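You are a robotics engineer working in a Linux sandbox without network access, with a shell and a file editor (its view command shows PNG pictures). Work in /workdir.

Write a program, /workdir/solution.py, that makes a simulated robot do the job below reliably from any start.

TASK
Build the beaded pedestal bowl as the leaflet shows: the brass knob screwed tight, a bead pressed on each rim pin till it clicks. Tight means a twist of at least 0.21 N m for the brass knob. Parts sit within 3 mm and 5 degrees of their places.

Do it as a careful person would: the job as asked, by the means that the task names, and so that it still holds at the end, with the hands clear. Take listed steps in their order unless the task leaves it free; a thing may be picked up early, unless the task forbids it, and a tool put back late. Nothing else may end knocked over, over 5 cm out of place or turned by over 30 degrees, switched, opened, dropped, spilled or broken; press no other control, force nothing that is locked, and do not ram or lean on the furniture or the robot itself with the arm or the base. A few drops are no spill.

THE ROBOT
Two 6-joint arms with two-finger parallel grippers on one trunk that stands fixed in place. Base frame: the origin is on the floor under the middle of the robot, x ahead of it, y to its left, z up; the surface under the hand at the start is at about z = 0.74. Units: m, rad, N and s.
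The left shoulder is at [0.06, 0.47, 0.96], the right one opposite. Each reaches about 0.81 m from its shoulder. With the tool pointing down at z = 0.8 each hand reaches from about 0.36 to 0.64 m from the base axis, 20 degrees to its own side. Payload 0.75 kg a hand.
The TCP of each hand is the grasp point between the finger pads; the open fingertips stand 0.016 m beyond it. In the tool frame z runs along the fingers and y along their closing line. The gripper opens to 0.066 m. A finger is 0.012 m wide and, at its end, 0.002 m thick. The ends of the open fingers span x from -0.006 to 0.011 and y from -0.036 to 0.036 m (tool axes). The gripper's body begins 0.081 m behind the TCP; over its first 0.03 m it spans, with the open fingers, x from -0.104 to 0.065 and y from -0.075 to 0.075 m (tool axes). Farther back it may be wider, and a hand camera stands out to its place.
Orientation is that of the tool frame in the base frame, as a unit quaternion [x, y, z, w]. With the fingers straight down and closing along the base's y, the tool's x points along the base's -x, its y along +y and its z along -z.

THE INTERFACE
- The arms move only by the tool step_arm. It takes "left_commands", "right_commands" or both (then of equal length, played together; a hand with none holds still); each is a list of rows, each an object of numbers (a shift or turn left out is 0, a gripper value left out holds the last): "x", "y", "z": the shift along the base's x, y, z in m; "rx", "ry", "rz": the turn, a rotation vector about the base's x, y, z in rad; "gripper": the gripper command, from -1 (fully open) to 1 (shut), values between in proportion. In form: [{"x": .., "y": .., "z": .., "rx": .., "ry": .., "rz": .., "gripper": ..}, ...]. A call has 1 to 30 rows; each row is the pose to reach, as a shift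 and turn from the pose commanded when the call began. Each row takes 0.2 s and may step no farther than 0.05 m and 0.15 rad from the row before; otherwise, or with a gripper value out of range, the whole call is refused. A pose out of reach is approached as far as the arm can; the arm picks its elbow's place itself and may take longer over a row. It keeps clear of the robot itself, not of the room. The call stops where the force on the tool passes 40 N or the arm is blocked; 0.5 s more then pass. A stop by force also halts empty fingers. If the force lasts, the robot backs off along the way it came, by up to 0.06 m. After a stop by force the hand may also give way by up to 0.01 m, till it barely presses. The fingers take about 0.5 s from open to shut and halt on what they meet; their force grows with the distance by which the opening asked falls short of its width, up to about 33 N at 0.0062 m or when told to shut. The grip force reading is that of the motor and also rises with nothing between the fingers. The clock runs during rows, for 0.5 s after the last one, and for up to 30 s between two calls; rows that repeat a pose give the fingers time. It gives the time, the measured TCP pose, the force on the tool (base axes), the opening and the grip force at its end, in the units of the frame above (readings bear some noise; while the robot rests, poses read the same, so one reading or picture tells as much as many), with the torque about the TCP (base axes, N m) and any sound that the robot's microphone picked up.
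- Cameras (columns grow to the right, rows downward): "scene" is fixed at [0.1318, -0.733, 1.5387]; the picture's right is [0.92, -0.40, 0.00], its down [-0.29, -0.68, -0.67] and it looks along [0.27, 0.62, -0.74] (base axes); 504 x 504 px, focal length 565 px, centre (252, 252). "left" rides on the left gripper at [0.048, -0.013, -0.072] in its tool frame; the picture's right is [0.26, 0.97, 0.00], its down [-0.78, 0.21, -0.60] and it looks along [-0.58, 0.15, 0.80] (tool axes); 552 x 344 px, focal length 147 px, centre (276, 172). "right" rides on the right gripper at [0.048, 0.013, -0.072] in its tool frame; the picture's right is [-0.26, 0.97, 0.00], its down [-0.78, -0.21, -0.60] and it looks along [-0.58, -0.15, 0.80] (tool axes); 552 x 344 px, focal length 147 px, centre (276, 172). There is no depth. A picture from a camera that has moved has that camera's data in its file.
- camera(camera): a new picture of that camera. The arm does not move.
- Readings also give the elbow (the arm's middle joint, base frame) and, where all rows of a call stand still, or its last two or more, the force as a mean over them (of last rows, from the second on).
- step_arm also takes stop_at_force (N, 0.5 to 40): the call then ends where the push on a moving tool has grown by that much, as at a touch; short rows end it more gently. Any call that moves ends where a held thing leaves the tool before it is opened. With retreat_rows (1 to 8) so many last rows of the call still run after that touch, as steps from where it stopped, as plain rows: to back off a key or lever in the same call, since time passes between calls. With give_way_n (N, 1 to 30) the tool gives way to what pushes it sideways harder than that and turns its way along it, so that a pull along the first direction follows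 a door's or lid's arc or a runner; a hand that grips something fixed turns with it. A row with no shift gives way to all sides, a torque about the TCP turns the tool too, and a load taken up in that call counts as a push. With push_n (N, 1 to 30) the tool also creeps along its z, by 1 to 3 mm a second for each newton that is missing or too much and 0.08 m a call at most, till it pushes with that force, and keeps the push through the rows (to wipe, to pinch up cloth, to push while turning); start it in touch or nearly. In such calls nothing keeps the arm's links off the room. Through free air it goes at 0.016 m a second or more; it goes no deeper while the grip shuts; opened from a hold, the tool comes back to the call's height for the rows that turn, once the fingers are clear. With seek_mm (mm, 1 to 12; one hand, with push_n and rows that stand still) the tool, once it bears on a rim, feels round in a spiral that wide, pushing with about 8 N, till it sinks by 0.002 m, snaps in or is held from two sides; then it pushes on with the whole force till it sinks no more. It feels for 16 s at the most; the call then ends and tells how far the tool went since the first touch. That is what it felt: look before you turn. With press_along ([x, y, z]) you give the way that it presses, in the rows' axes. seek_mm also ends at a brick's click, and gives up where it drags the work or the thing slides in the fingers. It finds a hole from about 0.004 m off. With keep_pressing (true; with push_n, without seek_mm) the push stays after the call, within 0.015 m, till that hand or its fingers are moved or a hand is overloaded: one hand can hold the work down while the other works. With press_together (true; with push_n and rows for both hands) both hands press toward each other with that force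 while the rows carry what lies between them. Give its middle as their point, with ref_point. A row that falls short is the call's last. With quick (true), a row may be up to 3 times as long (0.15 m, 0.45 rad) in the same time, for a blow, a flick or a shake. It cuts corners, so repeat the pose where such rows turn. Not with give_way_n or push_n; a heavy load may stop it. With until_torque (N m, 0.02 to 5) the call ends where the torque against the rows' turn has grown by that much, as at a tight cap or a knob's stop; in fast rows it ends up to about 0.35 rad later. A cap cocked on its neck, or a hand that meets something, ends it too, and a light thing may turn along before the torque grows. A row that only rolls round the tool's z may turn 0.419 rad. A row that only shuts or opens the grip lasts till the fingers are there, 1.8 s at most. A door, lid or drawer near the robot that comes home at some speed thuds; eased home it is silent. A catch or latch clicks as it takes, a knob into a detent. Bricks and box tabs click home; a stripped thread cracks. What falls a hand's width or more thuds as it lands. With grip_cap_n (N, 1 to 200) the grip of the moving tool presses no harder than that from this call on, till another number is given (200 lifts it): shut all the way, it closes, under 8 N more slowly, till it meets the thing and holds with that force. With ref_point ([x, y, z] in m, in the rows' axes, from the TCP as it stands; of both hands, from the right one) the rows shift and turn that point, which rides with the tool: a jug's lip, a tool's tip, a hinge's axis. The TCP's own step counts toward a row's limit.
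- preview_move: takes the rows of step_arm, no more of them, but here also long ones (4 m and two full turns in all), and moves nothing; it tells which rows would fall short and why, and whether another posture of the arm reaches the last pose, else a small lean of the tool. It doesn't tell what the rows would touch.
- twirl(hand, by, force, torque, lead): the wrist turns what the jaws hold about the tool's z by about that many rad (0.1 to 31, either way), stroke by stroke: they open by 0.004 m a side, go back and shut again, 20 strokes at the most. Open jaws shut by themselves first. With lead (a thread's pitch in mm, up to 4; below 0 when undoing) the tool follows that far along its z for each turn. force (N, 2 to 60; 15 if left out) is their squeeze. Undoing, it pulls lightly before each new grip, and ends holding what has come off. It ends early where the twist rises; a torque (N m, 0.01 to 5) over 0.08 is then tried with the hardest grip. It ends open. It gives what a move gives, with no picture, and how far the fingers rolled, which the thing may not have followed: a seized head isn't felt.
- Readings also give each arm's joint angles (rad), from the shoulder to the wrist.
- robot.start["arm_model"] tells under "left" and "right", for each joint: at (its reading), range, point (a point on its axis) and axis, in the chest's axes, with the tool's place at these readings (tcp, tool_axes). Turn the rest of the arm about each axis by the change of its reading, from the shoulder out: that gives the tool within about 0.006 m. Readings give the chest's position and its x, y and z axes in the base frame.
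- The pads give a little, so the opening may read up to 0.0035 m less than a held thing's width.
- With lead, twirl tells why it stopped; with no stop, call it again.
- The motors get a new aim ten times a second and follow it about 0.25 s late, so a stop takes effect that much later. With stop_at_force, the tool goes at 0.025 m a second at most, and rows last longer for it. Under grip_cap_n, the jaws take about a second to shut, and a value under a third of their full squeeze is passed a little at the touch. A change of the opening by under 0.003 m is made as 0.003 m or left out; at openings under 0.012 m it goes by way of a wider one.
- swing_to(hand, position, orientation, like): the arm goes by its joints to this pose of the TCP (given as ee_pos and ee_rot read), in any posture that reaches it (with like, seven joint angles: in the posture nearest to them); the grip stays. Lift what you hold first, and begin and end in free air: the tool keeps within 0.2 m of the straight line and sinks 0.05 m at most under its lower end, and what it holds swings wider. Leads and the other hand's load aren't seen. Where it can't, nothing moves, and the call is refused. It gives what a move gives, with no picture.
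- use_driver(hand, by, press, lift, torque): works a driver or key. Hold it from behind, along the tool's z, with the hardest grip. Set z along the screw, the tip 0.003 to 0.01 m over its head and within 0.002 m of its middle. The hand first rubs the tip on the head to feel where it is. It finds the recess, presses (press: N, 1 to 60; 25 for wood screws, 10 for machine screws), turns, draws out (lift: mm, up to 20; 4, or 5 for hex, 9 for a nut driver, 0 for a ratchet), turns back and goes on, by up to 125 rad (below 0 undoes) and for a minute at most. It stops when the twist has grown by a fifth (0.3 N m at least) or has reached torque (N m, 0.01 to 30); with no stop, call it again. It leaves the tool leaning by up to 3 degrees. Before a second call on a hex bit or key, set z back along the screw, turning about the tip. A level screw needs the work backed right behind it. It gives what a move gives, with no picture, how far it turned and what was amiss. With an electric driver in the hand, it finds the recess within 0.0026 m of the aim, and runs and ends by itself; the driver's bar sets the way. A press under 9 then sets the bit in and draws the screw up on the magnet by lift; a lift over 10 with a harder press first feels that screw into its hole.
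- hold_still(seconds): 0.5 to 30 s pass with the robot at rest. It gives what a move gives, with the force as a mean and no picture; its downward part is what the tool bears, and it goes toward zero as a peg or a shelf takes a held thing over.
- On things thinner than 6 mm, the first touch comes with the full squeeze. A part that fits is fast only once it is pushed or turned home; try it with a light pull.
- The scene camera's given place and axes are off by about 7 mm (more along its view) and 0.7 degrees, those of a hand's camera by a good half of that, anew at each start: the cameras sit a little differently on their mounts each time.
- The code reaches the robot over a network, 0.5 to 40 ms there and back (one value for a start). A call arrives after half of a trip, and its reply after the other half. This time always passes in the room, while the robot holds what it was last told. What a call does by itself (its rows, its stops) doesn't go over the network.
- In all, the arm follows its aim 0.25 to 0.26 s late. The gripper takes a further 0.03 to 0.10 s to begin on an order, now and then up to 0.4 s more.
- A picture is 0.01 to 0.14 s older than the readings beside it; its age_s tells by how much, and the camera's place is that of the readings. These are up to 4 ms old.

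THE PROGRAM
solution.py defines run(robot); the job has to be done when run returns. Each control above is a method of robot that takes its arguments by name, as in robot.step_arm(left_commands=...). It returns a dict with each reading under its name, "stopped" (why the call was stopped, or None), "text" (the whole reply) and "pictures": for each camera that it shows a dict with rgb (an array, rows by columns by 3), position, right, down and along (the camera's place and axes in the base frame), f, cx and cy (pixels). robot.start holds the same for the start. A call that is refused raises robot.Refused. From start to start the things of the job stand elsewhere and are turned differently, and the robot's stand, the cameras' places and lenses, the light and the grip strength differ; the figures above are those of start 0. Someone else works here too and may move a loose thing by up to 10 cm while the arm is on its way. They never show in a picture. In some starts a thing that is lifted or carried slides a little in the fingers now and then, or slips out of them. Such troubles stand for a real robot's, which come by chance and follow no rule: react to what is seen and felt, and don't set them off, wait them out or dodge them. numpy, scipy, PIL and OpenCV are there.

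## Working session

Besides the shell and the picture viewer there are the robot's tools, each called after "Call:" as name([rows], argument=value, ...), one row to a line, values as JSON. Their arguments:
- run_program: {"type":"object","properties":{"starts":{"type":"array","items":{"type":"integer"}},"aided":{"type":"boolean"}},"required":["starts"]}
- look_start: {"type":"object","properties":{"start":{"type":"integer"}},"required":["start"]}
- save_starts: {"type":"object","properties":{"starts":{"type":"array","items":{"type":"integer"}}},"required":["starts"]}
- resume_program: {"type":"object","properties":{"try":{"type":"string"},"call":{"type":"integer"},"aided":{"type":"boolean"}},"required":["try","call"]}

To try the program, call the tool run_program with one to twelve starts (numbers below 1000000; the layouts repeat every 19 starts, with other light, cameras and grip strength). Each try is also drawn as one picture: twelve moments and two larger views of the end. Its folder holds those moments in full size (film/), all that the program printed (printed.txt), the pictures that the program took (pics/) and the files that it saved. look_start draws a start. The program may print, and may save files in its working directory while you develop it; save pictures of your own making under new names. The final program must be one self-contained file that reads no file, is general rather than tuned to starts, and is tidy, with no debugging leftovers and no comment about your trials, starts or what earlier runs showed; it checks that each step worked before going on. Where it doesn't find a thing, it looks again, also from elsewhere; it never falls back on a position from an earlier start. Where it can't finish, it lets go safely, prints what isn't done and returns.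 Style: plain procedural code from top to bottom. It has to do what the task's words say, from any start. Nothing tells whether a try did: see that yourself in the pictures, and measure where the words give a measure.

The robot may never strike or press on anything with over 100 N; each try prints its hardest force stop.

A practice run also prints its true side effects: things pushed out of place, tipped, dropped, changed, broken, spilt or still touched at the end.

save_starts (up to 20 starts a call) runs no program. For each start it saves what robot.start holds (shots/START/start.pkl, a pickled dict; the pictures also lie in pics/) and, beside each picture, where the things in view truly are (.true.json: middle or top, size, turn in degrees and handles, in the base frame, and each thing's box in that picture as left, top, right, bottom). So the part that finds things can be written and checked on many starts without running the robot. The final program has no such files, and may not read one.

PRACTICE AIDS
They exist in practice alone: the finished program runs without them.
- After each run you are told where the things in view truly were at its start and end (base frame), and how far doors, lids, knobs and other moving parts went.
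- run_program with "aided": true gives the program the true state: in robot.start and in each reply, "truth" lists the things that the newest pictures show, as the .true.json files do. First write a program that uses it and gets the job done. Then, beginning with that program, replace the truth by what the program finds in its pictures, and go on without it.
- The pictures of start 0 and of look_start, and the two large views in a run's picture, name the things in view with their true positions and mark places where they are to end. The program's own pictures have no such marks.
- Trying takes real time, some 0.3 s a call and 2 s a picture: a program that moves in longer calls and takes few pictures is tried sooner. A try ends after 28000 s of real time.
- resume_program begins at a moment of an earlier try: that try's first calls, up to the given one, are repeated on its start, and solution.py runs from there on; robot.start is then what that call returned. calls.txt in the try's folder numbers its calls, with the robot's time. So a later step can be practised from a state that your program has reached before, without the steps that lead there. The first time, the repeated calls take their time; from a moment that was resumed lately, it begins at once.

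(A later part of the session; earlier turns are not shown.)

Call:
run_program(starts=[6,3])

```text
start 6: the program ran to its end; ended at 521 s after 302 calls; force stops 0; side effects: none; picture: runs/027_start6/film.png
truly, at the start (base frame, m): marble plinth middle [0.453, -0.147, 0.801], turned -90.0 degrees; flared foot middle [0.318, -0.022, 0.772], turned -90.0 degrees; wooden collar middle [0.303, -0.117, 0.759], turned -90.0 degrees; fluted dish middle [0.453, 0.108, 0.781], turned -90.0 degrees; brass knob middle [0.303, -0.197, 0.756], turned -90.0 degrees; rim bead middle [0.313, -0.287, 0.766], turned -90.0 degrees; rim bead middle [0.313, -0.339, 0.766], turned -90.0 degrees; rim bead middle [0.313, -0.391, 0.766], turned -90.0 degrees; rim bead middle [0.313, -0.443, 0.766], turned -90.0 degrees; rim bead middle [0.383, -0.287, 0.766], turned -90.0 degrees; rim bead middle [0.383, -0.339, 0.766], turned -90.0 degrees; rim bead middle [0.383, -0.391, 0.766], turned -90.0 degrees; rim bead middle [0.383, -0.443, 0.766], turned -90.0 degrees; rim bead middle [0.453, -0.287, 0.766], turned -90.0 degrees; rim bead middle [0.453, -0.339, 0.766], turned -90.0 degrees; rim bead middle [0.453, -0.391, 0.766], turned -90.0 degrees
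truly, at the end (base frame, m): marble plinth middle [0.454, -0.151, 0.801], turned -90.0 degrees; flared foot middle [0.454, -0.151, 0.79], turned -90.0 degrees; wooden collar middle [0.454, -0.151, 0.829], turned -90.0 degrees; fluted dish middle [0.454, -0.151, 0.877], turned -90.0 degrees; brass knob middle [0.454, -0.151, 0.856], turned -123.0 degrees; rim bead middle [0.313, -0.287, 0.766], turned -90.0 degrees; rim bead middle [0.313, -0.339, 0.766], turned -90.0 degrees; rim bead middle [0.313, -0.391, 0.766], turned -90.0 degrees; rim bead middle [0.466, -0.124, 0.857], turned 65.0 degrees; rim bead middle [0.383, -0.287, 0.766], turned -90.0 degrees; rim bead middle [0.383, -0.339, 0.766], turned -90.0 degrees; rim bead middle [0.383, -0.391, 0.766], turned -90.0 degrees; rim bead middle [0.383, -0.443, 0.766], turned -90.0 degrees; rim bead middle [0.453, -0.287, 0.766], turned -90.0 degrees; rim bead middle [0.453, -0.339, 0.766], turned -90.0 degrees; rim bead middle [0.453, -0.391, 0.766], turned -90.0 degrees
stopped in row 4 (right hand): the torque grew by the amount asked; the commanded pose is now the measured one #240
twist True q6 -2.23 T [-0.28, 0.11, -0.14] tcp [ 53.2  -1.  119.2] w 26.9 F [4.1, 2.6, 1.2] stopped in row 4 (right hand): the torque grew by the amount asked; the commanded pose is now the measured one #240
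CHECKPOINT knob call 241
plan_grip bead lean [11. 14.] yaw -39 #241
confirm bead True p [ -89.8 -295.8   10. ] tilt [-0.  0.] sw -0.02 out 0.82 ring 1.00 pins nan n 75 #246
confirm bead True p [ -89.9 -295.7   10. ] tilt [-0.  0.] sw -0.16 out 0.86 ring 1.00 pins nan n 78 #248
settle miss [-0.4  0.  -0.5] step [-2.2 -0.  -0.2] tcp [ -85.6 -299.5   28.5] w 36.8 F [-1.1, 0.4, 1.4]  #253
see_held True held [-0.7  0.  18.9] p [ -88.7 -296.7   35.5] tilt [-0.4  1.9] sw -0.05 out 0.78 ring 0.94 pins nan n 33 #256
plan_pin pin 0 lean [19. -4.] yaw -98 #256
see_stack True yaw 1.7 p [50.8  0.3 95.6] tilt [-0.1  0. ] sw 0.38 out 0.93 ring 0.89 pins 0.00 n 76 #259
see_held True held [-0.7 -0.2 19. ] p [127.9   1.2 178.4] tilt [0.2 0. ] sw 0.10 out 1.00 ring 1.00 pins nan n 39 #261
see_stack True yaw 2.4 p [50.5  0.5 95.6] tilt [-0. -0.] sw 0.44 out 0.97 ring 1.00 pins 0.00 n 61 #261
see_held True held [-0.7 -0.3 19.2] p [129.1   2.7 172. ] tilt [ 0.3 -0.2] sw 0.10 out 1.00 ring 1.00 pins nan n 40 #263
see_stack True yaw 2.6 p [50.2  0.7 95.3] tilt [-0.  0.] sw 0.31 out 0.92 ring 0.92 pins 0.00 n 58 #263
settle miss [ 0.4 -0.1  5.1] step [ 9.   1.3 -0.2] tcp [128.8  -1.2 189.8] w 20.2 F [-6.2, -4.0, -1.6]  #269
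thread_on True hole [-1.8  2.4 -9.9] tcp [127.    1.5 174.9] w 20.2 F [-4.7, -3.1, 0.4]  #270
let_go tcp [127.    1.4 174.8] w 36.2 F [1.4, -0.7, 0.9]  #271
see_stack True yaw 2.8 p [50.3  1.2 95.2] tilt [-0.  0.] sw 0.29 out 1.00 ring 1.00 pins 0.00 n 31 #274
settle miss [ 0.7  0.5 11.3] step [19.5  0.2  1.2] tcp [128.5   0.8 200. ] w 0.0 F [-4.3, -2.6, 0.2]  #276
see_stack True yaw -0.7 p [51.7 -2.7 95.4] tilt [ 0. -0.] sw 0.23 out 0.92 ring 0.94 pins 1.00 n 32 #289
settle miss [ 0.3 -0.4  6.2] step [10.9  2.5 -1.5] tcp [129.7  -8.  195.2] w 0.0 F [0.7, 1.5, 1.1]  #292
Traceback (most recent call last):
  File "solution.py", line 1161, in run
    _inner_run(SPY)
    ~~~~~~~~~~^^^^^
  File "solution.py", line 1131, in run
    press_bead(k)
    ~~~~~~~~~~^^^
  File "solution.py", line 1187, in g
    r = f(*a, **k)
  File "solution.py", line 1114, in press_bead
    raise Trouble('a bead did not click')
<run_path>.Trouble: a bead did not click

start 3: the program ran to its end; ended at 943 s after 603 calls; force stops 0; side effects: pb dish is still touched; pb bead5 is still touched; picture: runs/027_start3/film.png
truly, at the start (base frame, m): marble plinth middle [0.449, -0.132, 0.801], turned -88.0 degrees; flared foot middle [0.31, -0.011, 0.772], turned -88.0 degrees; wooden collar middle [0.298, -0.106, 0.759], turned -88.0 degrees; fluted dish middle [0.441, 0.123, 0.781], turned -88.0 degrees; brass knob middle [0.3, -0.186, 0.756], turned -88.0 degrees; rim bead middle [0.313, -0.276, 0.766], turned -88.0 degrees; rim bead middle [0.314, -0.328, 0.766], turned -88.0 degrees; rim bead middle [0.316, -0.38, 0.766], turned -88.0 degrees; rim bead middle [0.317, -0.432, 0.766], turned -88.0 degrees; rim bead middle [0.383, -0.274, 0.766], turned -88.0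 degrees; rim bead middle [0.384, -0.326, 0.766], turned -88.0 degrees; rim bead middle [0.386, -0.378, 0.766], turned -88.0 degrees; rim bead middle [0.387, -0.43, 0.766], turned -88.0 degrees; rim bead middle [0.453, -0.272, 0.766], turned -88.0 degrees; rim bead middle [0.454, -0.324, 0.766], turned -88.0 degrees; rim bead middle [0.456, -0.376, 0.766], turned -88.0 degrees
truly, at the end (base frame, m): marble plinth middle [0.447, -0.131, 0.802], turned -90.0 degrees; flared foot middle [0.448, -0.132, 0.791], turned -90.0 degrees; wooden collar middle [0.447, -0.131, 0.83], turned -90.0 degrees; fluted dish middle [0.447, -0.13, 0.878], turned -91.0 degrees; brass knob middle [0.447, -0.13, 0.857], turned -67.0 degrees; rim bead middle [0.378, -0.169, 0.91], turned -89.0 degrees; rim bead middle [0.408, -0.061, 0.909], turned -165.0 degrees; rim bead middle [0.446, -0.209, 0.911], turned -92.0 degrees; rim bead middle [0.526, -0.131, 0.911], turned -165.0 degrees; rim bead middle [0.498, -0.2, 0.876], turned -83.0 degrees; rim bead middle [0.379, -0.09, 0.909], turned -120.0 degrees; rim bead middle [0.516, -0.091, 0.91], turned -120.0 degrees; rim bead middle [0.448, -0.051, 0.909], turned -106.0 degrees; rim bead middle [0.406, -0.198, 0.91], turned -44.0 degrees; rim bead middle [0.487, -0.062, 0.909], turned 171.0 degrees; bowl project board middle [0.399, -0.133, 0.751], turned -88.0 degrees
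 36.0 F [0.8, 0.1, 2.0]  #564
see_held True held [-0.3 -0.1 20. ] p [  51.7 -191.1   32. ] tilt [-0.2  0.7] sw 0.08 out 0.94 ring 1.00 pins nan n 46 #567
plan_pin pin 8 lean [ 8. 17.] yaw -27 #567
see_stack True yaw -1.2 p [52.   1.3 95.7] tilt [0. 0.] sw -0.10 out 0.93 ring 0.94 pins 1.00 n 37 #570
see_held True held [-0.8 -0.  20.1] p [ 10.9 -68.  183.7] tilt [-1.4  0.1] sw 0.18 out 0.97 ring 1.00 pins nan n 45 #572
see_stack False yaw -1.0 p [52.2  0.  95.8] tilt [-0. -0.] sw 0.32 out 0.75 ring 1.00 pins nan n 15 #572
see_held True held [-0.8  0.1 20.1] p [ 13.  -67.4 171.7] tilt [ 0.4 -0.6] sw 0.15 out 0.94 ring 1.00 pins nan n 47 #574
see_stack False yaw -1.2 p [53.4 -0.8 95.4] tilt [0. 0.] sw 0.06 out 0.78 ring 0.73 pins nan n 15 #574
settle miss [0.4 0.6 6.1] step [13.9 -1.7  0.4] tcp [ 17.3 -68.8 191.8] w 20.5 F [-3.8, -0.9, -1.7]  #578
thread_on True hole [ 1.  -0.9 -7.7] tcp [ 18.3 -70.1 177.9] w 20.5 F [0.8, 0.6, 2.3]  #579
let_go tcp [ 17.8 -69.5 176.4] w 36.3 F [-1.2, -0.4, 1.6]  #580
see_stack False yaw -1.1 p [50.9  0.4 95.9] tilt [-0. -0.] sw 0.20 out 1.00 ring 1.00 pins nan n 15 #583
settle miss [ 0.   0.8 10.1] step [22.9 -2.6 -1.2] tcp [ 12.4 -68.2 199.9] w 0.0 F [-3.8, -1.7, -1.6]  #586
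   !! None snap tcp [ 13.3 -67.8 188.4] w 0.0 F [0.4, -0.5, 21.3]  #592
press_bead pin 8 t 930 #593
CHECKPOINT bead8 call 593
plan_grip bead lean [16.  9.] yaw -61 #593
confirm bead True p [ -19.6 -139.4   10. ] tilt [-0.  0.] sw -0.00 out 0.89 ring 1.00 pins nan n 80 #595
confirm bead True p [ -19.7 -139.7   10. ] tilt [-0.  0.] sw -0.05 out 0.89 ring 0.56 pins nan n 73 #597
settle miss [ 0.5 -0.2 -0.4] step [-0.7  1.4  3.2] tcp [ -16.3 -145.2   28.6] w 36.0 F [1.7, -0.9, 2.4]  #597
see_held True held [ 0.4 -0.  19.4] p [ -16.5 -138.7   33.9] tilt [-2.   0.5] sw -0.01 out 0.76 ring 1.00 pins nan n 41 #600
plan_pin pin 10 lean [13. 14.] yaw -47 #600
see_stack False yaw -1.4 p [51.3  2.4 96.1] tilt [0. 0.] sw -0.04 out 0.83 ring 0.36 pins nan n 10 #603
Traceback (most recent call last):
  File "solution.py", line 1161, in run
    _inner_run(SPY)
    ~~~~~~~~~~^^^^^
  File "solution.py", line 1130, in run
    set_bead(k)
    ~~~~~~~~^^^
  File "solution.py", line 1084, in set_bead
    lower_onto_pin(k)
    ~~~~~~~~~~~~~~^^^
  File "solution.py", line 1067, in lower_onto_pin
    check_stack(R)
    ~~~~~~~~~~~^^^
  File "solution.py", line 931, in check_stack
    raise Trouble('the bowl is not where it was')
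<run_path>.Trouble: the bowl is not where it was
```

```bash
cd /workdir && cut -c1-190 runs/027_start6/printed.txt | head -100
```

```text
take_stock plinth[50  0  0] foot[-85 125   0] collar[-100   30    0] dish[ 50 255   0] knob[-100  -50    0] bead[ -20 -296   10] bead[ -20 -244   10] bead[ -90 -296   10] bead[  50 -191   10
CHECKPOINT stock call 25
plan_grip foot lean [ 0. -0.] yaw 60 #25
confirm foot True p [-84.8 125.2  -0. ] tilt [0. 0.] sw -0.16 out 1.00 ring 1.00 pins nan n 86 #27
confirm foot True p [-84.8 125.   -0.1] tilt [0. 0.] sw -0.34 out 1.00 ring 1.00 pins nan n 81 #29
settle miss [-0.5 -0.1 -0.9] step [-1.8 -2.3 -0.3] tcp [-84.3 126.7  55.1] w 61.0 F [0.2, 1.4, 1.7]  #29
see_held True held [ 1.5 -0.  55.8] p [-85.2 124.5  19.2] tilt [0.3 0.4] sw -0.05 out 1.00 ring 0.94 pins nan n 76 #32
see_stack True yaw 0.0 p [50.   0.4 -0. ] tilt [-0.  0.] sw -0.14 out 0.86 ring nan pins nan n 55 #35
see_held True held [ 1.5 -0.  56.1] p [ 49.6   0.4 130. ] tilt [-0.  -0.3] sw 0.04 out 1.00 ring 0.81 pins nan n 74 #37
see_held True held [ 1.4 -0.1 56.1] p [50.3  1.6 69.1] tilt [ 0.  -0.5] sw 0.07 out 1.00 ring 0.81 pins nan n 74 #39
settle miss [0.7 0.1 2.7] step [5.3 1.9 0.5] tcp [ 51.5   1.5 120.8] w 45.1 F [-0.5, -1.3, 0.3]  #44
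thread_on True hole [-0.2 -0.1 -6. ] tcp [ 50.6   1.4 112.1] w 45.1 F [1.1, 0.2, 1.2]  #45
lower_onto_rod tcp [ 50.6   1.4 112.1] w 45.1 F [1.1, 0.2, 1.2]  #45
let_go tcp [52.3  2.5 73.1] w 61.1 F [3.2, 3.4, 0.2]  #48
plan_grip collar lean [ 0. -0.] yaw 56 #48
confirm collar True p [-99.7  30.3  -0. ] tilt [-0. -0.] sw -0.14 out 1.00 ring 1.00 pins nan n 88 #51
confirm collar True p [-99.8  30.2  -0.1] tilt [-0. -0.] sw -0.10 out 0.96 ring 1.00 pins nan n 80 #53
settle miss [ 0.  -0.3 -0.3] step [-0.7  1.3 -0.3] tcp [-98.6  31.6  20.7] w 54.1 F [-0.7, -1.9, 1.5]  #56
see_held True held [ 1.2 -0.2 20.9] p [-97.8  30.8  23.8] tilt [-0.9 -1.1] sw -0.00 out 1.00 ring 0.94 pins nan n 56 #59
see_stack True yaw -0.0 p [50.3  0.5 -0. ] tilt [-0.  0.] sw -0.32 out 1.00 ring nan pins nan n 49 #62
see_held True held [ 1. -0. 21.] p [ 50.9   1.  124.7] tilt [ 0.4 -0.3] sw 0.05 out 1.00 ring 0.88 pins nan n 55 #64
see_held True held [ 1.1 -0.  21. ] p [ 50.4   0.7 119.7] tilt [-0.2  0. ] sw 0.08 out 1.00 ring 0.94 pins nan n 56 #66
settle miss [0.8 0.5 4.6] step [9.1 0.7 0.4] tcp [ 51.6   2.4 136.6] w 37.8 F [-1.6, -1.2, 0.3]  #69
thread_on True hole [-0.1 -0.2 -4.3] tcp [ 50.9   1.8 127.6] w 37.8 F [-3.6, -3.4, 1.0]  #70
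lower_onto_rod tcp [ 50.9   1.8 127.6] w 37.8 F [-3.6, -3.4, 1.0]  #70
let_go tcp [51.5  2.2 92.4] w 53.8 F [-1.7, -1.2, 2.0]  #73
plan_grip dish lean [32. -9.] yaw -15 #73
confirm dish True p [ 50.3 255.4  -0.3] tilt [0. 0.] sw -0.26 out 0.90 ring 0.71 pins 1.00 n 77 #76
confirm dish True p [ 50.3 255.5  -0.3] tilt [0. 0.] sw -0.05 out 0.84 ring 0.59 pins 1.00 n 52 #78
settle miss [0.2 0.1 0.4] step [0.6 0.7 0.8] tcp [ 32.  186.   45.3] w 29.8 F [-0.8, -1.0, 1.0]  #82
see_held True held [ 0.1 32.9 78. ] p [ 47.  251.2  10.5] tilt [0.4 3.5] sw 0.02 out 0.60 ring 0.62 pins 0.67 n 31 #85
see_stack True yaw -0.0 p [50.5  0.6 -0. ] tilt [-0.  0.] sw -0.32 out 1.00 ring nan pins nan n 62 #88
see_held True held [-0.2 34.3 77.9] p [ 52.2   2.8 134. ] tilt [-1.   0.7] sw 0.06 out 0.64 ring 0.40 pins 0.71 n 26 #90
see_held True held [-0.2 34.2 77.5] p [ 47.3  -3.8 111.1] tilt [0.4 2.3] sw 0.03 out 0.70 ring 0.32 pins 0.50 n 22 #92
settle miss [0.3 0.1 2.2] step [ 4.8  0.7 -0.3] tcp [ 32.3 -69.9 157. ] w 6.7 F [-0.2, 0.2, 0.0]  #95
thread_on True hole [-0.2 -0.4 -6.7] tcp [ 32.1 -69.9 148.8] w 6.7 F [0.9, 0.9, 1.3]  #96
lower_onto_rod tcp [ 32.1 -69.9 148.8] w 6.7 F [0.9, 0.9, 1.3]  #96
let_go tcp [ 33.2 -69.4 139.3] w 29.8 F [-2.6, -0.3, -0.8]  #99
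CHECKPOINT dish call 99
plan_grip knob lean [ 0. -0.] yaw 169 #99
confirm knob True p [-99.8 -49.7  -0. ] tilt [-0.  0.] sw -0.19 out 0.90 ring nan pins nan n 65 #103
confirm knob True p [-99.9 -49.7  -0. ] tilt [-0.  0.] sw -0.13 out 0.97 ring nan pins nan n 69 #105
settle miss [-0.3 -0.3 -0.8] step [-2.2 -0.3 -0.2] tcp [-102.2  -49.7   20.2] w 42.7 F [-2.1, -3.0, 2.7]  #111
see_held True held [ 2.  -0.2 20.6] p [-99.7 -49.   23.9] tilt [-0.3 -0.5] sw -0.17 out 1.00 ring nan pins nan n 39 #114
see_stack True yaw 1.3 p [51.5  0.9 96.2] tilt [0.1 0.1] sw 0.00 out 0.94 ring 0.81 pins 0.79 n 103 #117
see_held True held [ 1.9 -0.1 20.6] p [ 50.9   1.9 130.7] tilt [ 0.2 -0.1] sw 0.01 out 0.97 ring nan pins nan n 38 #119
see_held True held [ 1.9 -0.1 20.6] p [ 51.    1.8 115.5] tilt [ 0.2 -0. ] sw 0.00 out 1.00 ring nan pins nan n 39 #121
settle miss [-0.2 -0.  -0.9] step [-1.7 -0.5  0.1] tcp [ 49.4   1.1 130.7] w 26.9 F [3.3, 3.3, 0.6]  #123
thread_on True hole [-1.6 -1.6 -5.3] tcp [ 48.2  -0.2 126.3] w 26.9 F [0.7, 0.2, 4.1]  #124
lower_onto_rod tcp [ 48.2  -0.2 126.3] w 26.9 F [0.7, 0.2, 4.1]  #124
twist False q6 2.38 T [0.07, -0.03, 0.04] tcp [ 50.4  -2.4 125.1] w 26.7 F [1.2, 1.6, 12.9]  #127
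let_go tcp [ 50.9  -2.  125.1] w 42.7 F [2.0, 1.5, 0.1]  #128
settle miss [ 0.2 -0.4 -0.1] step [-0.1  2.2 -0.4] tcp [ 49.7   0.6 125.2] w 42.7 F [-1.2, 0.1, 0.8]  #132
twist False q6 2.40 T [0.11, -0.16, 0.04] tcp [ 50.2  -0.7 123.3] w 26.7 F [1.2, 1.0, 7.2]  #136
settle miss [ 0.2 -0.2 -0.2] step [-0.3  1.3  0.1] tcp [ 49.6   0.8 124.3] w 42.7 F [1.9, 0.9, -1.7]  #145
twist False q6 2.40 T [-0.1, 0.12, 0.02] tcp [ 50.7  -1.2 123. ] w 26.7 F [4.9, 4.9, 11.6]  #149
settle miss [-0.2  0.3 -0.7] step [-1.5 -1.9  0.5] tcp [ 49.2   1.3 123. ] w 42.7 F [1.7, 1.3, -3.6]  #155
twist False q6 2.41 T [-0.1, 0.19, 0.04] tcp [ 51.1  -1.4 121.6] w 26.9 F [4.8, 3.5, 12.2]  #159
settle miss [0.1 0.4 1.3] step [ 2.6 -1.3  0.3] tcp [ 49.6   1.4 124.3] w 42.9 F [-0.3, 0.0, -0.2]  #164
twist False q6 2.41 T [-0.09, 0.19, 0.04] tcp [ 51.3  -1.6 122.7] w 26.9 F [5.3, 4.8, 12.4]  #168
settle miss [ 0.3 -0.1 -0.3] step [-0.6  1.7  1.2] tcp [ 49.8   0.9 121.9] w 42.9 F [0.5, 0.9, 0.6]  #173
twist False q6 2.40 T [-0.09, 0.21, 0.04] tcp [ 51.2  -1.4 120.4] w 26.7 F [4.7, 4.1, 12.1]  #177
settle miss [ 0.  -0.1 -1.2] step [-2.3  0.5  0.6] tcp [ 49.5   0.9 120.3] w 42.7 F [-5.3, -3.4, 0.4]  #185
twist False q6 2.40 T [-0.13, 0.15, 0.03] tcp [ 51.4  -2.4 118.8] w 26.9 F [4.9, 4.6, 13.2]  #189
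settle miss [-0.1  0.4  0.5] step [ 1.1 -1.6  0.4] tcp [ 49.4   1.4 121.5] w 42.9 F [3.4, 2.6, -0.7]  #194
twist False q6 2.39 T [0.13, -0.12, 0.15] tcp [ 50.   -1.4 115.8] w 26.9 F [2.4, 1.9, 6.6]  #198
settle miss [-0.2 -0.5 -1.1] step [-2.1  1.5 -1.2] tcp [ 49.3   0.5 119.9] w 42.9 F [-1.0, 0.0, -2.7]  #203
   !! stopped in row 7 (right hand): the torque grew by the amount asked; the commanded pose is now the measured one None tcp [ 47.8   1.9 117.3] w 27.0 F [2.7, 2.8, 2.2] stopped in row 7 (r
twist True q6 -1.74 T [-0.11, 0.16, -0.12] tcp [ 47.8   1.9 117.3] w 27.0 F [2.7, 2.8, 2.2] stopped in row 7 (right hand): the torque grew by the amount asked; the commanded pose is now the 
settle miss [-0.3  0.2 -1. ] step [-1.9 -2.1  0.3] tcp [ 49.1   1.3 120. ] w 43.0 F [-0.1, -0.7, 2.0]  #213
   !! stopped in row 7 (right hand): the torque grew by the amount asked; the commanded pose is now the measured one None tcp [ 46.8   2.6 116.5] w 26.9 F [1.4, 2.1, 3.1] stopped in row 7 (r
twist True q6 -1.77 T [-0.06, 0.14, -0.1] tcp [ 46.8   2.6 116.5] w 26.9 F [1.4, 2.1, 3.1] stopped in row 7 (right hand): the torque grew by the amount asked; the commanded pose is now the m
settle miss [ 0.1 -0.2 -0.7] step [-1.3  1.5  0.4] tcp [ 49.6   0.8 120.3] w 42.9 F [3.7, 1.7, -2.4]  #222
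   !! stopped in row 8 (right hand): the torque grew by the amount asked; the commanded pose is now the measured one None tcp [ 46.8   2.5 117.1] w 27.0 F [-3.1, -0.8, 0.5] stopped in row 8 
twist True q6 -1.75 T [0.07, -0.16, 0.0] tcp [ 46.8   2.5 117.1] w 27.0 F [-3.1, -0.8, 0.5] stopped in row 8 (right hand): the torque grew by the amount asked; the commanded pose is now the 
settle miss [-0.3  0.1 -0.8] step [-1.5 -1.5 -0.1] tcp [ 49.2   1.1 120.2] w 43.0 F [0.3, -0.6, -3.3]  #229
   !! stopped in row 23 (right hand): the torque grew by the amount asked; the commanded pose is now the measured one None tcp [ 51.7  -1.5 115.8] w 26.9 F [3.0, 2.3, 2.8] stopped in row 23 
twist True q6 0.07 T [-0.11, 0.16, -0.16] tcp [ 51.7  -1.5 115.8] w 26.9 F [3.0, 2.3, 2.8] stopped in row 23 (right hand): the torque grew by the amount asked; the commanded pose is now the 
settle miss [-0.2 -0.  -0.6] step [-1.2 -0.6 -0.1] tcp [ 49.3   1.  120.4] w 42.9 F [3.1, 3.0, -2.5]  #237
   !! stopped in row 4 (right hand): the torque grew by the amount asked; the commanded pose is now the measured one None tcp [ 53.2  -1.  119.2] w 26.9 F [4.1, 2.6, 1.2] stopped in row 4 (r
twist True q6 -2.23 T [-0.28, 0.11, -0.14] tcp [ 53.2  -1.  119.2] w 26.9 F [4.1, 2.6, 1.2] stopped in row 4 (right hand): the torque grew by the amount asked; the commanded pose is now the 
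CHECKPOINT knob call 241
plan_grip bead lean [11. 14.] yaw -39 #241
confirm bead True p [ -89.8 -295.8   10. ] tilt [-0.  0.] sw -0.02 out 0.82 ring 1.00 pins nan n 75 #246
confirm bead True p [ -89.9 -295.7   10. ] tilt [-0.  0.] sw -0.16 out 0.86 ring 1.00 pins nan n 78 #248
settle miss [-0.4  0.  -0.5] step [-2.2 -0.  -0.2] tcp [ -85.6 -299.5   28.5] w 36.8 F [-1.1, 0.4, 1.4]  #253
see_held True held [-0.7  0.  18.9] p [ -88.7 -296.7   35.5] tilt [-0.4  1.9] sw -0.05 out 0.78 ring 0.94 pins nan n 33 #256
plan_pin pin 0 lean [19. -4.] yaw -98 #256
see_stack True yaw 1.7 p [50.8  0.3 95.6] tilt [-0.1  0. ] sw 0.38 out 0.93 ring 0.89 pins 0.00 n 76 #259
see_held True held [-0.7 -0.2 19. ] p [127.9   1.2 178.4] tilt [0.2 0. ] sw 0.10 out 1.00 ring 1.00 pins nan n 39 #261
see_stack True yaw 2.4 p [50.5  0.5 95.6] tilt [-0. -0.] sw 0.44 out 0.97 ring 1.00 pins 0.00 n 61 #261
see_held True held [-0.7 -0.3 19.2] p [129.1   2.7 172. ] tilt [ 0.3 -0.2] sw 0.10 out 1.00 ring 1.00 pins nan n 40 #263
see_stack True yaw 2.6 p [50.2  0.7 95.3] tilt [-0.  0.] sw 0.31 out 0.92 ring 0.92 pins 0.00 n 58 #263
settle miss [ 0.4 -0.1  5.1] step [ 9.   1.3 -0.2] tcp [128.8  -1.2 189.8] w 20.2 F [-6.2, -4.0, -1.6]  #269
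thread_on True hole [-1.8  2.4 -9.9] tcp [127.    1.5 174.9] w 20.2 F [-4.7, -3.1, 0.4]  #270
let_go tcp [127.    1.4 174.8] w 36.2 F [1.4, -0.7, 0.9]  #271
see_stack True yaw 2.8 p [50.3  1.2 95.2] tilt [-0.  0.] sw 0.29 out 1.00 ring 1.00 pins 0.00 n 31 #274
settle miss [ 0.7  0.5 11.3] step [19.5  0.2  1.2] tcp [128.5   0.8 200. ] w 0.0 F [-4.3, -2.6, 0.2]  #276
see_stack True yaw -0.7 p [51.7 -2.7 95.4] tilt [ 0. -0.] sw 0.23 out 0.92 ring 0.94 pins 1.00 n 32 #289
settle miss [ 0.3 -0.4  6.2] step [10.9  2.5 -1.5] tcp [129.7  -8.  195.2] w 0.0 F [0.7, 1.5, 1.1]  #292
```

```bash
cd /workdir && cut -c1-190 runs/027_start3/printed.txt | grep -v '^see_held True\|^confirm bead True\|^let_go' | head -170
```

```text
take_stock plinth[50  0  0] foot[-85 125   0] collar[-100   30    0] dish[ 50 255   0] knob[-100  -50    0] bead[ -20 -296   10] bead[ -90 -296   10] bead[  51 -296   10] bead[ -19 -139   10
CHECKPOINT stock call 25
plan_grip foot lean [ 0. -0.] yaw 59 #25
confirm foot True p [-84.8 125.2  -0. ] tilt [0. 0.] sw -0.32 out 1.00 ring 0.94 pins nan n 87 #27
confirm foot True p [-84.9 125.1  -0.1] tilt [ 0. -0.] sw -0.44 out 1.00 ring 1.00 pins nan n 81 #29
settle miss [-0.5  0.1 -0.9] step [-1.7 -2.8  0.4] tcp [-84.4 126.9  55.1] w 61.1 F [3.2, 5.9, -3.8]  #32
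see_stack True yaw 0.0 p [50.4  0.3 -0. ] tilt [-0. -0.] sw -0.16 out 0.77 ring nan pins nan n 53 #38
see_held False held [ 1.9 -0.5 56.1] p [ 48.4   0.8 128.4] tilt [0.  0.1] sw -0.01 out 1.00 ring 0.44 pins nan n 70 #40
see_held False held [ 1.9 -0.5 56.1] p [52.1  1.5 69.6] tilt [-0.3 -0.1] sw 0.01 out 1.00 ring 0.44 pins nan n 70 #42
settle miss [1.5 1.  7.8] step [15.1  1.   1.5] tcp [ 52.4   2.4 126. ] w 45.2 F [1.1, 0.0, 2.3]  #42
thread_on True hole [-0.6 -0.6 -6.9] tcp [ 50.4   0.9 111.2] w 45.2 F [-2.1, -1.9, 1.4]  #43
lower_onto_rod tcp [ 50.4   0.9 111.2] w 45.2 F [-2.1, -1.9, 1.4]  #43
plan_grip collar lean [ 0. -0.] yaw 55 #46
confirm collar True p [-99.6  30.3  -0. ] tilt [-0. -0.] sw -0.05 out 1.00 ring 0.88 pins nan n 86 #49
confirm collar True p [-99.9  30.2  -0. ] tilt [ 0. -0.] sw -0.00 out 1.00 ring 1.00 pins nan n 85 #51
settle miss [-0.4  0.1 -0.5] step [-1.2 -2.7  0.5] tcp [-99.1  32.   20.5] w 54.1 F [3.8, 6.0, -3.9]  #55
see_stack True yaw 0.0 p [50.3  0.4 -0. ] tilt [-0. -0.] sw -0.24 out 1.00 ring nan pins nan n 47 #61
settle miss [ 1.4  1.3 10. ] step [19.5 -0.1  0.4] tcp [ 52.4   2.4 142.3] w 38.0 F [1.8, 1.9, -2.2]  #68
thread_on False hole [-0.9  0.3 -2. ] tcp [ 50.5   1.8 130.2] w 38.0 F [-4.9, -2.6, 0.3]  #69
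settle miss [1.5 1.  8.6] step [16.6  1.1  1.1] tcp [ 52.4   2.1 140.9] w 38.0 F [2.3, 1.3, 1.1]  #75
thread_on False hole [-0.  -0.7 -2.8] tcp [ 51.2   0.7 129.6] w 38.0 F [-0.3, 0.3, 1.7]  #76
settle miss [0.7 0.7 6.9] step [13.3 -0.4 -1.4] tcp [ 51.7   0.9 139.2] w 38.0 F [0.7, -0.3, 1.2]  #83
thread_on False hole [ 0.5 -0.4 -2.2] tcp [ 51.7   0.  130.1] w 38.0 F [-4.2, -3.4, 2.4]  #84
see_stack True yaw -0.0 p [50.2  0.3 -0. ] tilt [-0. -0.] sw -0.22 out 1.00 ring nan pins nan n 43 #87
settle miss [0.6 0.4 4.8] step [ 9.2  0.4 -0.6] tcp [ 52.3   2.6 137.1] w 38.0 F [-3.0, -2.7, -0.7]  #94
thread_on True hole [-0.5 -0.8 -5.7] tcp [ 51.5   1.7 126.6] w 38.0 F [-0.7, -1.2, 1.6]  #95
lower_onto_rod tcp [ 51.5   1.7 126.6] w 38.0 F [-0.7, -1.2, 1.6]  #95
plan_grip dish lean [32. -8.] yaw -15 #98
confirm dish True p [ 50.2 255.4  -0.3] tilt [0. 0.] sw -0.30 out 0.84 ring 0.88 pins 1.00 n 91 #101
confirm dish True p [ 50.5 255.4  -0.2] tilt [0. 0.] sw 0.02 out 0.90 ring 0.77 pins 0.80 n 65 #103
settle miss [-0.1  0.1 -0.6] step [-1.1 -1.7  0.8] tcp [ 31.8 185.9  44.4] w 29.7 F [0.0, -0.6, 1.9]  #108
see_stack True yaw -0.0 p [50.6  0.6 -0. ] tilt [-0. -0.] sw -0.26 out 1.00 ring nan pins nan n 68 #114
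settle miss [1.5 0.7 8.5] step [17.  -1.   0.1] tcp [ 32.7 -68.6 162.6] w 6.6 F [-1.3, -0.6, -0.2]  #121
thread_on True hole [-0.6 -1.3 -7.1] tcp [ 31.6 -70.  148.4] w 6.6 F [-3.7, -0.7, 0.1]  #122
lower_onto_rod tcp [ 31.6 -70.  148.4] w 6.6 F [-3.7, -0.7, 0.1]  #122
CHECKPOINT dish call 125
plan_grip knob lean [ 0. -0.] yaw 167 #125
confirm knob True p [-99.9 -49.9  -0. ] tilt [0. 0.] sw -0.15 out 0.92 ring nan pins nan n 66 #129
confirm knob True p [-100.   -49.8   -0. ] tilt [-0.  0.] sw -0.13 out 0.97 ring nan pins nan n 61 #131
settle miss [0.4 0.5 0.5] step [1.4 0.  1.8] tcp [-101.5  -48.9   21.5] w 42.6 F [1.2, 2.0, -4.1]  #133
see_stack True yaw 0.6 p [51.5  1.  96.1] tilt [-0.   0.1] sw 0.10 out 0.96 ring 0.83 pins 0.92 n 113 #139
settle miss [ 0.   0.1 -0.4] step [-0.8 -0.5  0.8] tcp [ 50.4   1.  132.2] w 27.1 F [-6.1, -3.8, -0.5]  #146
thread_on False hole [-0.2 -0.  -1.1] tcp [ 50.3   0.9 131.5] w 27.1 F [-6.9, -6.1, 6.7]  #147
settle miss [0.4 0.1 1.2] step [2.3 1.  0.7] tcp [ 50.8   1.1 133.7] w 27.1 F [-0.9, -1.2, -0.3]  #155
thread_on True hole [-1.7 -0.1 -5.5] tcp [ 48.9   1.2 127. ] w 26.7 F [-8.0, -5.5, 2.8]  #156
lower_onto_rod tcp [ 48.9   1.2 127. ] w 26.7 F [-8.0, -5.5, 2.8]  #156
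twist False q6 2.38 T [-0.12, 0.03, 0.11] tcp [ 50.9  -0.4 125.9] w 26.7 F [0.2, -0.4, 11.7]  #159
settle miss [ 0.1 -0.2  0.9] step [ 1.8  1.2 -1.1] tcp [ 49.6   0.9 126.1] w 42.9 F [0.6, 0.9, -3.2]  #167
twist False q6 2.40 T [0.01, -0.23, 0.05] tcp [ 51.1   0.1 124.9] w 26.7 F [-3.7, -2.0, 9.3]  #171
settle miss [ 0.3  0.1 -0.7] step [-1.3  0.4  1.9] tcp [ 49.8   1.3 123.8] w 42.6 F [2.8, 1.8, -2.4]  #181
twist False q6 2.39 T [-0.02, -0.3, 0.06] tcp [ 51.3   0.  122.6] w 26.7 F [-1.1, -1.9, 9.2]  #185
settle miss [-0.3  0.1  0.1] step [ 0.1 -1.3 -1. ] tcp [ 49.2   1.2 123.8] w 42.6 F [7.1, 5.6, -2.0]  #193
twist False q6 2.39 T [-0.1, 0.05, 0.09] tcp [ 51.5  -0.3 122.8] w 26.7 F [1.3, 0.8, 9.9]  #197
settle miss [ 0.3 -0.4 -0.5] step [-0.9  2.4  0.4] tcp [ 49.8   0.8 122.5] w 42.9 F [5.4, 4.4, -1.6]  #205
twist False q6 2.40 T [0.02, -0.04, 0.05] tcp [ 51.3  -0.  120.9] w 26.7 F [3.4, 2.5, 10.8]  #209
settle miss [-0.4 -0.1 -1. ] step [-2.  -0.9 -1. ] tcp [ 49.1   1.1 121.2] w 42.9 F [-4.7, -3.2, 0.8]  #215
twist False q6 2.40 T [-0.08, -0.04, 0.1] tcp [ 51.4  -0.4 119.9] w 26.7 F [-1.4, -0.4, 9.2]  #219
settle miss [-0.2 -0.3 -1.4] step [-2.8  0.3 -0.5] tcp [ 49.3   0.9 120. ] w 42.6 F [-5.1, -3.4, 0.6]  #225
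twist False q6 2.39 T [-0.12, -0.06, 0.1] tcp [ 51.3  -0.2 118.5] w 26.7 F [1.3, 1.0, 10.8]  #229
settle miss [-0.  -0.2  1. ] step [ 1.9  1.  -1.6] tcp [ 49.5   0.9 122. ] w 42.9 F [2.0, 1.3, -2.2]  #234
twist False q6 2.39 T [0.03, -0.06, 0.11] tcp [ 51.1   0.  117.2] w 27.1 F [-1.7, -0.8, 4.4]  #238
settle miss [ 0.1  0.1 -0.7] step [-1.3 -0.1  1.4] tcp [ 49.7   1.3 120.3] w 42.9 F [5.0, 3.7, -2.6]  #245
   !! stopped in row 3 (right hand): the torque grew by the amount asked; the commanded pose is now the measured one None tcp [ 49.6   2.7 119.2] w 26.7 F [-3.5, -1.4, 0.6] stopped in row 3 
twist True q6 -2.14 T [0.16, -0.13, -0.18] tcp [ 49.6   2.7 119.2] w 26.7 F [-3.5, -1.4, 0.6] stopped in row 3 (right hand): the torque grew by the amount asked; the commanded pose is now th
CHECKPOINT knob call 249
plan_grip bead lean [11. 14.] yaw -39 #249
settle miss [-0.2  0.5 -0.2] step [-1.1 -3.3 -0.7] tcp [ -85.2 -299.    28.9] w 36.6 F [0.2, 0.2, 1.4]  #260
plan_pin pin 0 lean [18. -8.] yaw -114 #263
see_stack True yaw -0.8 p [51.4  0.7 95.7] tilt [-0. -0.] sw 0.16 out 0.97 ring 0.97 pins 1.00 n 83 #266
see_stack True yaw -0.7 p [50.4  0.4 95.4] tilt [-0.1  0. ] sw 0.04 out 0.97 ring 0.89 pins 1.00 n 71 #268
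see_stack True yaw -0.8 p [50.8  0.9 95.3] tilt [-0.1  0. ] sw 0.18 out 0.94 ring 0.79 pins 0.93 n 68 #270
settle miss [0.4 0.3 4.1] step [ 6.9 -0.3  0.8] tcp [128.6  -4.6 189.6] w 20.1 F [1.8, 1.6, 1.0]  #277
thread_on True hole [ -0.6  -0.9 -11. ] tcp [128.1  -5.5 174.6] w 20.1 F [-4.6, -3.8, 0.0]  #278
see_stack True yaw -0.9 p [51.4  0.7 95. ] tilt [-0. -0.] sw 0.32 out 0.93 ring 1.00 pins 1.00 n 45 #282
settle miss [-0.3  0.3 11.5] step [20.1 -1.9 -3.2] tcp [128.6  -4.7 200. ] w 0.0 F [0.1, -0.8, 1.4]  #284
   !! None snap tcp [128.4  -5.3 187.6] w 0.0 F [-4.0, -3.0, 7.3]  #287
press_bead pin 0 t 485 #288
CHECKPOINT bead0 call 288
plan_grip bead lean [17.  6.] yaw -70 #288
settle miss [0.1 0.2 0.3] step [ 0.9 -1.1 -0.5] tcp [ -17.4 -301.1   29.4] w 36.0 F [-2.3, 0.5, 1.7]  #296
plan_pin pin 3 lean [18.  1.] yaw -85 #299
see_stack True yaw -0.7 p [51.8  1.5 95.4] tilt [ 0.  -0.1] sw 0.34 out 0.90 ring 1.00 pins 0.93 n 82 #302
see_stack False yaw -0.7 p [51.5  0.6 95.5] tilt [0. 0.] sw 0.02 out nan ring nan pins nan n 6 #304
see_stack False yaw -0.7 p [51.5  0.8 95.5] tilt [0. 0.] sw 0.02 out nan ring nan pins nan n 7 #306
settle miss [0.6 0.2 3.1] step [5.6 1.2 1.5] tcp [ 54.   75.  189.1] w 20.5 F [0.1, -0.5, 0.6]  #310
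thread_on True hole [ 0.  -0.6 -9.4] tcp [ 53.7  74.4 176.7] w 20.5 F [0.6, 0.1, 2.1]  #311
see_stack True yaw -0.5 p [51.9  1.6 95.7] tilt [ 0. -0.] sw 0.17 out 1.00 ring 0.96 pins 1.00 n 42 #316
settle miss [-0.3  0.  10.5] step [18.8 -0.9 -3.7] tcp [ 47.4  80.3 199.8] w 0.0 F [-3.8, -5.8, -1.0]  #318
   !! None snap tcp [ 48.3  81.1 188.2] w 0.0 F [4.3, 4.1, 10.5]  #320
press_bead pin 3 t 534 #321
CHECKPOINT bead3 call 321
plan_grip bead lean [18.  1.] yaw -86 #321
settle miss [ 0.3 -0.1  1. ] step [ 2.6  1.1 -0.8] tcp [  50.8 -301.7   30.1] w 36.0 F [2.2, -0.9, -4.0]  #328
plan_pin pin 6 lean [19.  1.] yaw -86 #331
see_stack True yaw -0.6 p [52.   2.3 95.7] tilt [-0. -0.] sw 0.25 out 0.92 ring 0.96 pins 1.00 n 72 #334
see_stack True yaw -0.9 p [51.7  2.6 95.1] tilt [0.1 0. ] sw 0.10 out 0.96 ring 0.61 pins 1.00 n 48 #336
see_stack True yaw -1.0 p [52.   2.7 94.8] tilt [0.1 0. ] sw 0.16 out 1.00 ring 0.61 pins 1.00 n 47 #338
settle miss [ 0.3 -0.1  2.8] step [ 6.4  1.5 -0.3] tcp [-27.   -2.1 189.8] w 20.1 F [-0.9, 0.4, 1.3]  #344
thread_on True hole [ -0.   -0.5 -10.6] tcp [-26.9  -2.3 176.5] w 20.1 F [-1.5, -1.1, 1.9]  #345
see_stack True yaw -0.9 p [52.1  0.8 94.9] tilt [ 0.  -0.1] sw 0.13 out 0.94 ring 1.00 pins 0.89 n 48 #350
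settle miss [ 0.1 -0.   8.5] step [18.6  0.6 -2.6] tcp [-29.1   4.2 197.4] w 0.0 F [-3.3, -2.7, -0.6]  #352
   !! None snap tcp [-28.7   4.5 188.5] w 0.0 F [-1.6, -0.7, 20.3]  #357
press_bead pin 6 t 592 #358
CHECKPOINT bead6 call 358
plan_grip bead lean [12. 13.] yaw -43 #358
settle miss [-1.  -0.3 -1. ] step [-3.8  2.  -1.2] tcp [ -86.3 -248.2   28. ] w 36.0 F [-2.1, -0.2, 1.3]  #370
plan_pin pin 9 lean [12. 15.] yaw -43 #373
see_stack True yaw -0.6 p [51.9  1.8 95.4] tilt [ 0.1 -0. ] sw 0.51 out 0.97 ring 1.00 pins 0.92 n 69 #376
see_stack True yaw -0.8 p [50.7  1.4 95.3] tilt [-0.  0.] sw 0.59 out 0.83 ring 1.00 pins 1.00 n 43 #378
see_stack True yaw -0.8 p [51.7  1.2 94.9] tilt [0. 0.] sw 0.64 out 0.94 ring 1.00 pins 1.00 n 42 #380
settle miss [-0.1 -0.   2.1] step [ 4.4 -0.1 -1.6] tcp [ 55.3 -81.7 186.5] w 20.5 F [-2.6, -1.3, -1.0]  #383
thread_on True hole [ -0.5  -0.6 -10.7] tcp [ 55.4 -82.  173.7] w 20.5 F [-3.6, -2.1, 1.3]  #384
see_stack True yaw -1.2 p [51.3  0.9 95. ] tilt [0. 0.] sw 0.62 out 0.94 ring 1.00 pins 1.00 n 47 #388
settle miss [0.  0.6 5.5] step [11.8 -2.4 -0.3] tcp [ 51.2 -80.2 194.6] w 0.0 F [-0.9, 0.1, -0.6]  #390
   !! None snap tcp [ 51.3 -80.5 188.4] w 0.0 F [-0.6, -1.5, 17.5]  #395
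press_bead pin 9 t 644 #396
CHECKPOINT bead9 call 396
plan_grip bead lean [16.  9.] yaw -62 #396
settle miss [ 0.7 -0.4  0.6] step [2.3 2.4 2. ] tcp [ -16.1 -249.6   29.7] w 36.0 F [2.0, 0.4, -2.5]  #402
plan_pin pin 1 lean [18. -0.] yaw -92 #405
see_stack True yaw -0.9 p [51.1  1.6 95.6] tilt [ 0.  -0.1] sw 0.36 out 0.91 ring 1.00 pins 1.00 n 67 #408
see_stack True yaw -1.2 p [51.   0.6 95.6] tilt [-0.  0.] sw 0.10 out 0.96 ring 0.71 pins 1.00 n 51 #410
see_stack True yaw -1.2 p [51.5  1.1 95.7] tilt [ 0. -0.] sw 0.09 out 0.96 ring 0.72 pins 1.00 n 47 #412
settle miss [0.1 0.2 5.1] step [ 8.7 -0.3 -0.9] tcp [121.3  32.8 191.7] w 20.5 F [0.1, -0.4, -2.7]  #414
thread_on True hole [ -1.   -0.3 -12.2] tcp [120.6  32.6 174.5] w 20.5 F [-7.4, -3.1, 0.0]  #415
see_stack True yaw -1.5 p [51.8  0.6 95.5] tilt [0. 0.] sw 0.17 out 0.83 ring 1.00 pins nan n 36 #419
settle miss [-0.2  0.7 15.1] step [25.6 -3.1 -1.9] tcp [118.8  33.4 203.7] w 0.0 F [-2.2, -1.8, -0.4]  #420
   !! None snap tcp [118.2  33.7 187.4] w 0.0 F [-2.7, -1.4, 18.4]  #425
press_bead pin 1 t 682 #426
CHECKPOINT bead1 call 426
plan_grip bead lean [18.  3.] yaw -79 #426
settle miss [-1.1  0.1 -0.9] step [-2.5  0.3 -3.4] tcp [  50.1 -249.4   28.1] w 36.0 F [1.0, -0.4, 2.8]  #431
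plan_pin pin 2 lean [  0. -20.] yaw 176 #434
see_stack True yaw -1.1 p [51.4  1.1 94.6] tilt [0.  0.1] sw -0.14 out 0.93 ring 0.88 pins 1.00 n 57 #438
see_stack True yaw -1.6 p [52.1 -0.1 95. ] tilt [-0.  0.] sw 0.45 out 0.92 ring 0.73 pins 1.00 n 40 #440
see_stack True yaw -1.4 p [51.8  0.4 95.4] tilt [-0.  0.] sw 0.41 out 0.91 ring 0.38 pins 1.00 n 31 #442
settle miss [ 0.1 -0.1  4. ] step [ 6.9  0.8 -1.4] tcp [ 88.1  67.5 189. ] w 20.5 F [8.2, 8.1, 0.7]  #445
thread_on True hole [-0.1  1.5 -3.5] tcp [ 87.9  69.3 181.5] w 20.5 F [-8.3, -6.6, 7.5]  #446
see_stack False yaw -1.4 p [51.9  1.2 95.5] tilt [0. 0.] sw -0.00 out nan ring nan pins nan n 9 #450
settle miss [ 0.9 -0.1 15.9] step [26.9  3.8 -0.2] tcp [ 88.   66.5 204.4] w 0.0 F [-5.1, -4.8, -0.8]  #453
   !! None snap tcp [ 86.9  65.6 187.1] w 0.0 F [4.9, 5.0, 25.4]  #459
press_bead pin 2 t 730 #460
CHECKPOINT bead2 call 460
plan_grip bead lean [10. 15.] yaw -33 #460
settle miss [0.2 0.3 0.7] step [ 2.3 -1.  -0.8] tcp [ -84.4 -195.1   29.8] w 36.0 F [2.3, -0.1, -2.0]  #470
plan_pin pin 4 lean [17. -6.] yaw -108 #473
see_stack True yaw -1.0 p [51.2  1.  95.3] tilt [-0. -0.] sw 0.23 out 0.96 ring 1.00 pins 1.00 n 49 #476
see_stack False yaw -1.0 p [51.9  0.3 95.3] tilt [-0. -0.] sw -0.10 out 1.00 ring 1.00 pins nan n 15 #478
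see_stack False yaw -1.0 p [52.1  0.4 95.3] tilt [-0. -0.] sw -0.05 out 1.00 ring 1.00 pins nan n 14 #480
settle miss [ 0.  -0.1  1.4] step [ 2.7  0.8 -1. ] tcp [ 11.2  64.  187.6] w 20.1 F [-2.8, -2.4, 0.1]  #484
thread_on True hole [  0.5  -1.  -12.3] tcp [ 11.9  63.4 174. ] w 20.1 F [-3.4, -3.5, 0.6]  #485
see_stack True yaw -1.2 p [51.8  0.7 95.5] tilt [0. 0.] sw 0.05 out 0.92 ring 0.88 pins nan n 28 #490
settle miss [0.3 0.2 8.4] step [15.8  0.7 -0.9] tcp [ 10.4  70.9 197.8] w 0.0 F [-3.8, -4.3, -0.1]  #494
   !! None snap tcp [ 10.5  70.6 188. ] w 0.0 F [-3.1, -3.2, 8.8]  #497
press_bead pin 4 t 789 #498
CHECKPOINT bead4 call 498
plan_grip bead lean [17.  7.] yaw -68 #498
settle miss [0.1 0.4 0.1] step [ 0.  -2.7  0. ] tcp [ -17.4 -197.1   29.2] w 36.0 F [1.5, 0.4, 3.4]  #503
plan_pin pin 5 lean [19. -3.] yaw -98 #506
see_stack True yaw -1.0 p [51.5  0.7 95.5] tilt [-0.  0.] sw 0.33 out 0.95 ring 1.00 pins 1.00 n 53 #509
see_stack False yaw -1.1 p [51.5  1.  95.5] tilt [ 0. -0.] sw 0.03 out 1.00 ring 0.62 pins nan n 14 #511
see_stack False yaw -1.1 p [51.4  1.2 95.6] tilt [-0. -0.] sw 0.10 out 1.00 ring 0.57 pins nan n 13 #513
settle miss [0.5 0.3 4.1] step [8.3 0.4 1.2] tcp [-16.7  36.  188.5] w 20.5 F [-2.7, -2.1, -0.1]  #515
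thread_on True hole [-0.3 -0.5 -8.3] tcp [-17.2  35.5 176.2] w 20.5 F [-0.4, 0.9, 2.5]  #516
see_stack True yaw -0.8 p [50.9  0.6 95.7] tilt [-0. -0.] sw 0.20 out 1.00 ring 0.87 pins nan n 24 #521
settle miss [0.2 0.3 9.4] step [19.  0. -1.] tcp [-19.1  43.4 199.1] w 0.0 F [-3.7, -2.6, 0.9]  #523
   !! None snap tcp [-19.6  43.4 188.3] w 0.0 F [-3.2, -2.5, 17.6]  #528
press_bead pin 5 t 837 #529
CHECKPOINT bead5 call 529
plan_grip bead lean [12. 14.] yaw -40 #529
```

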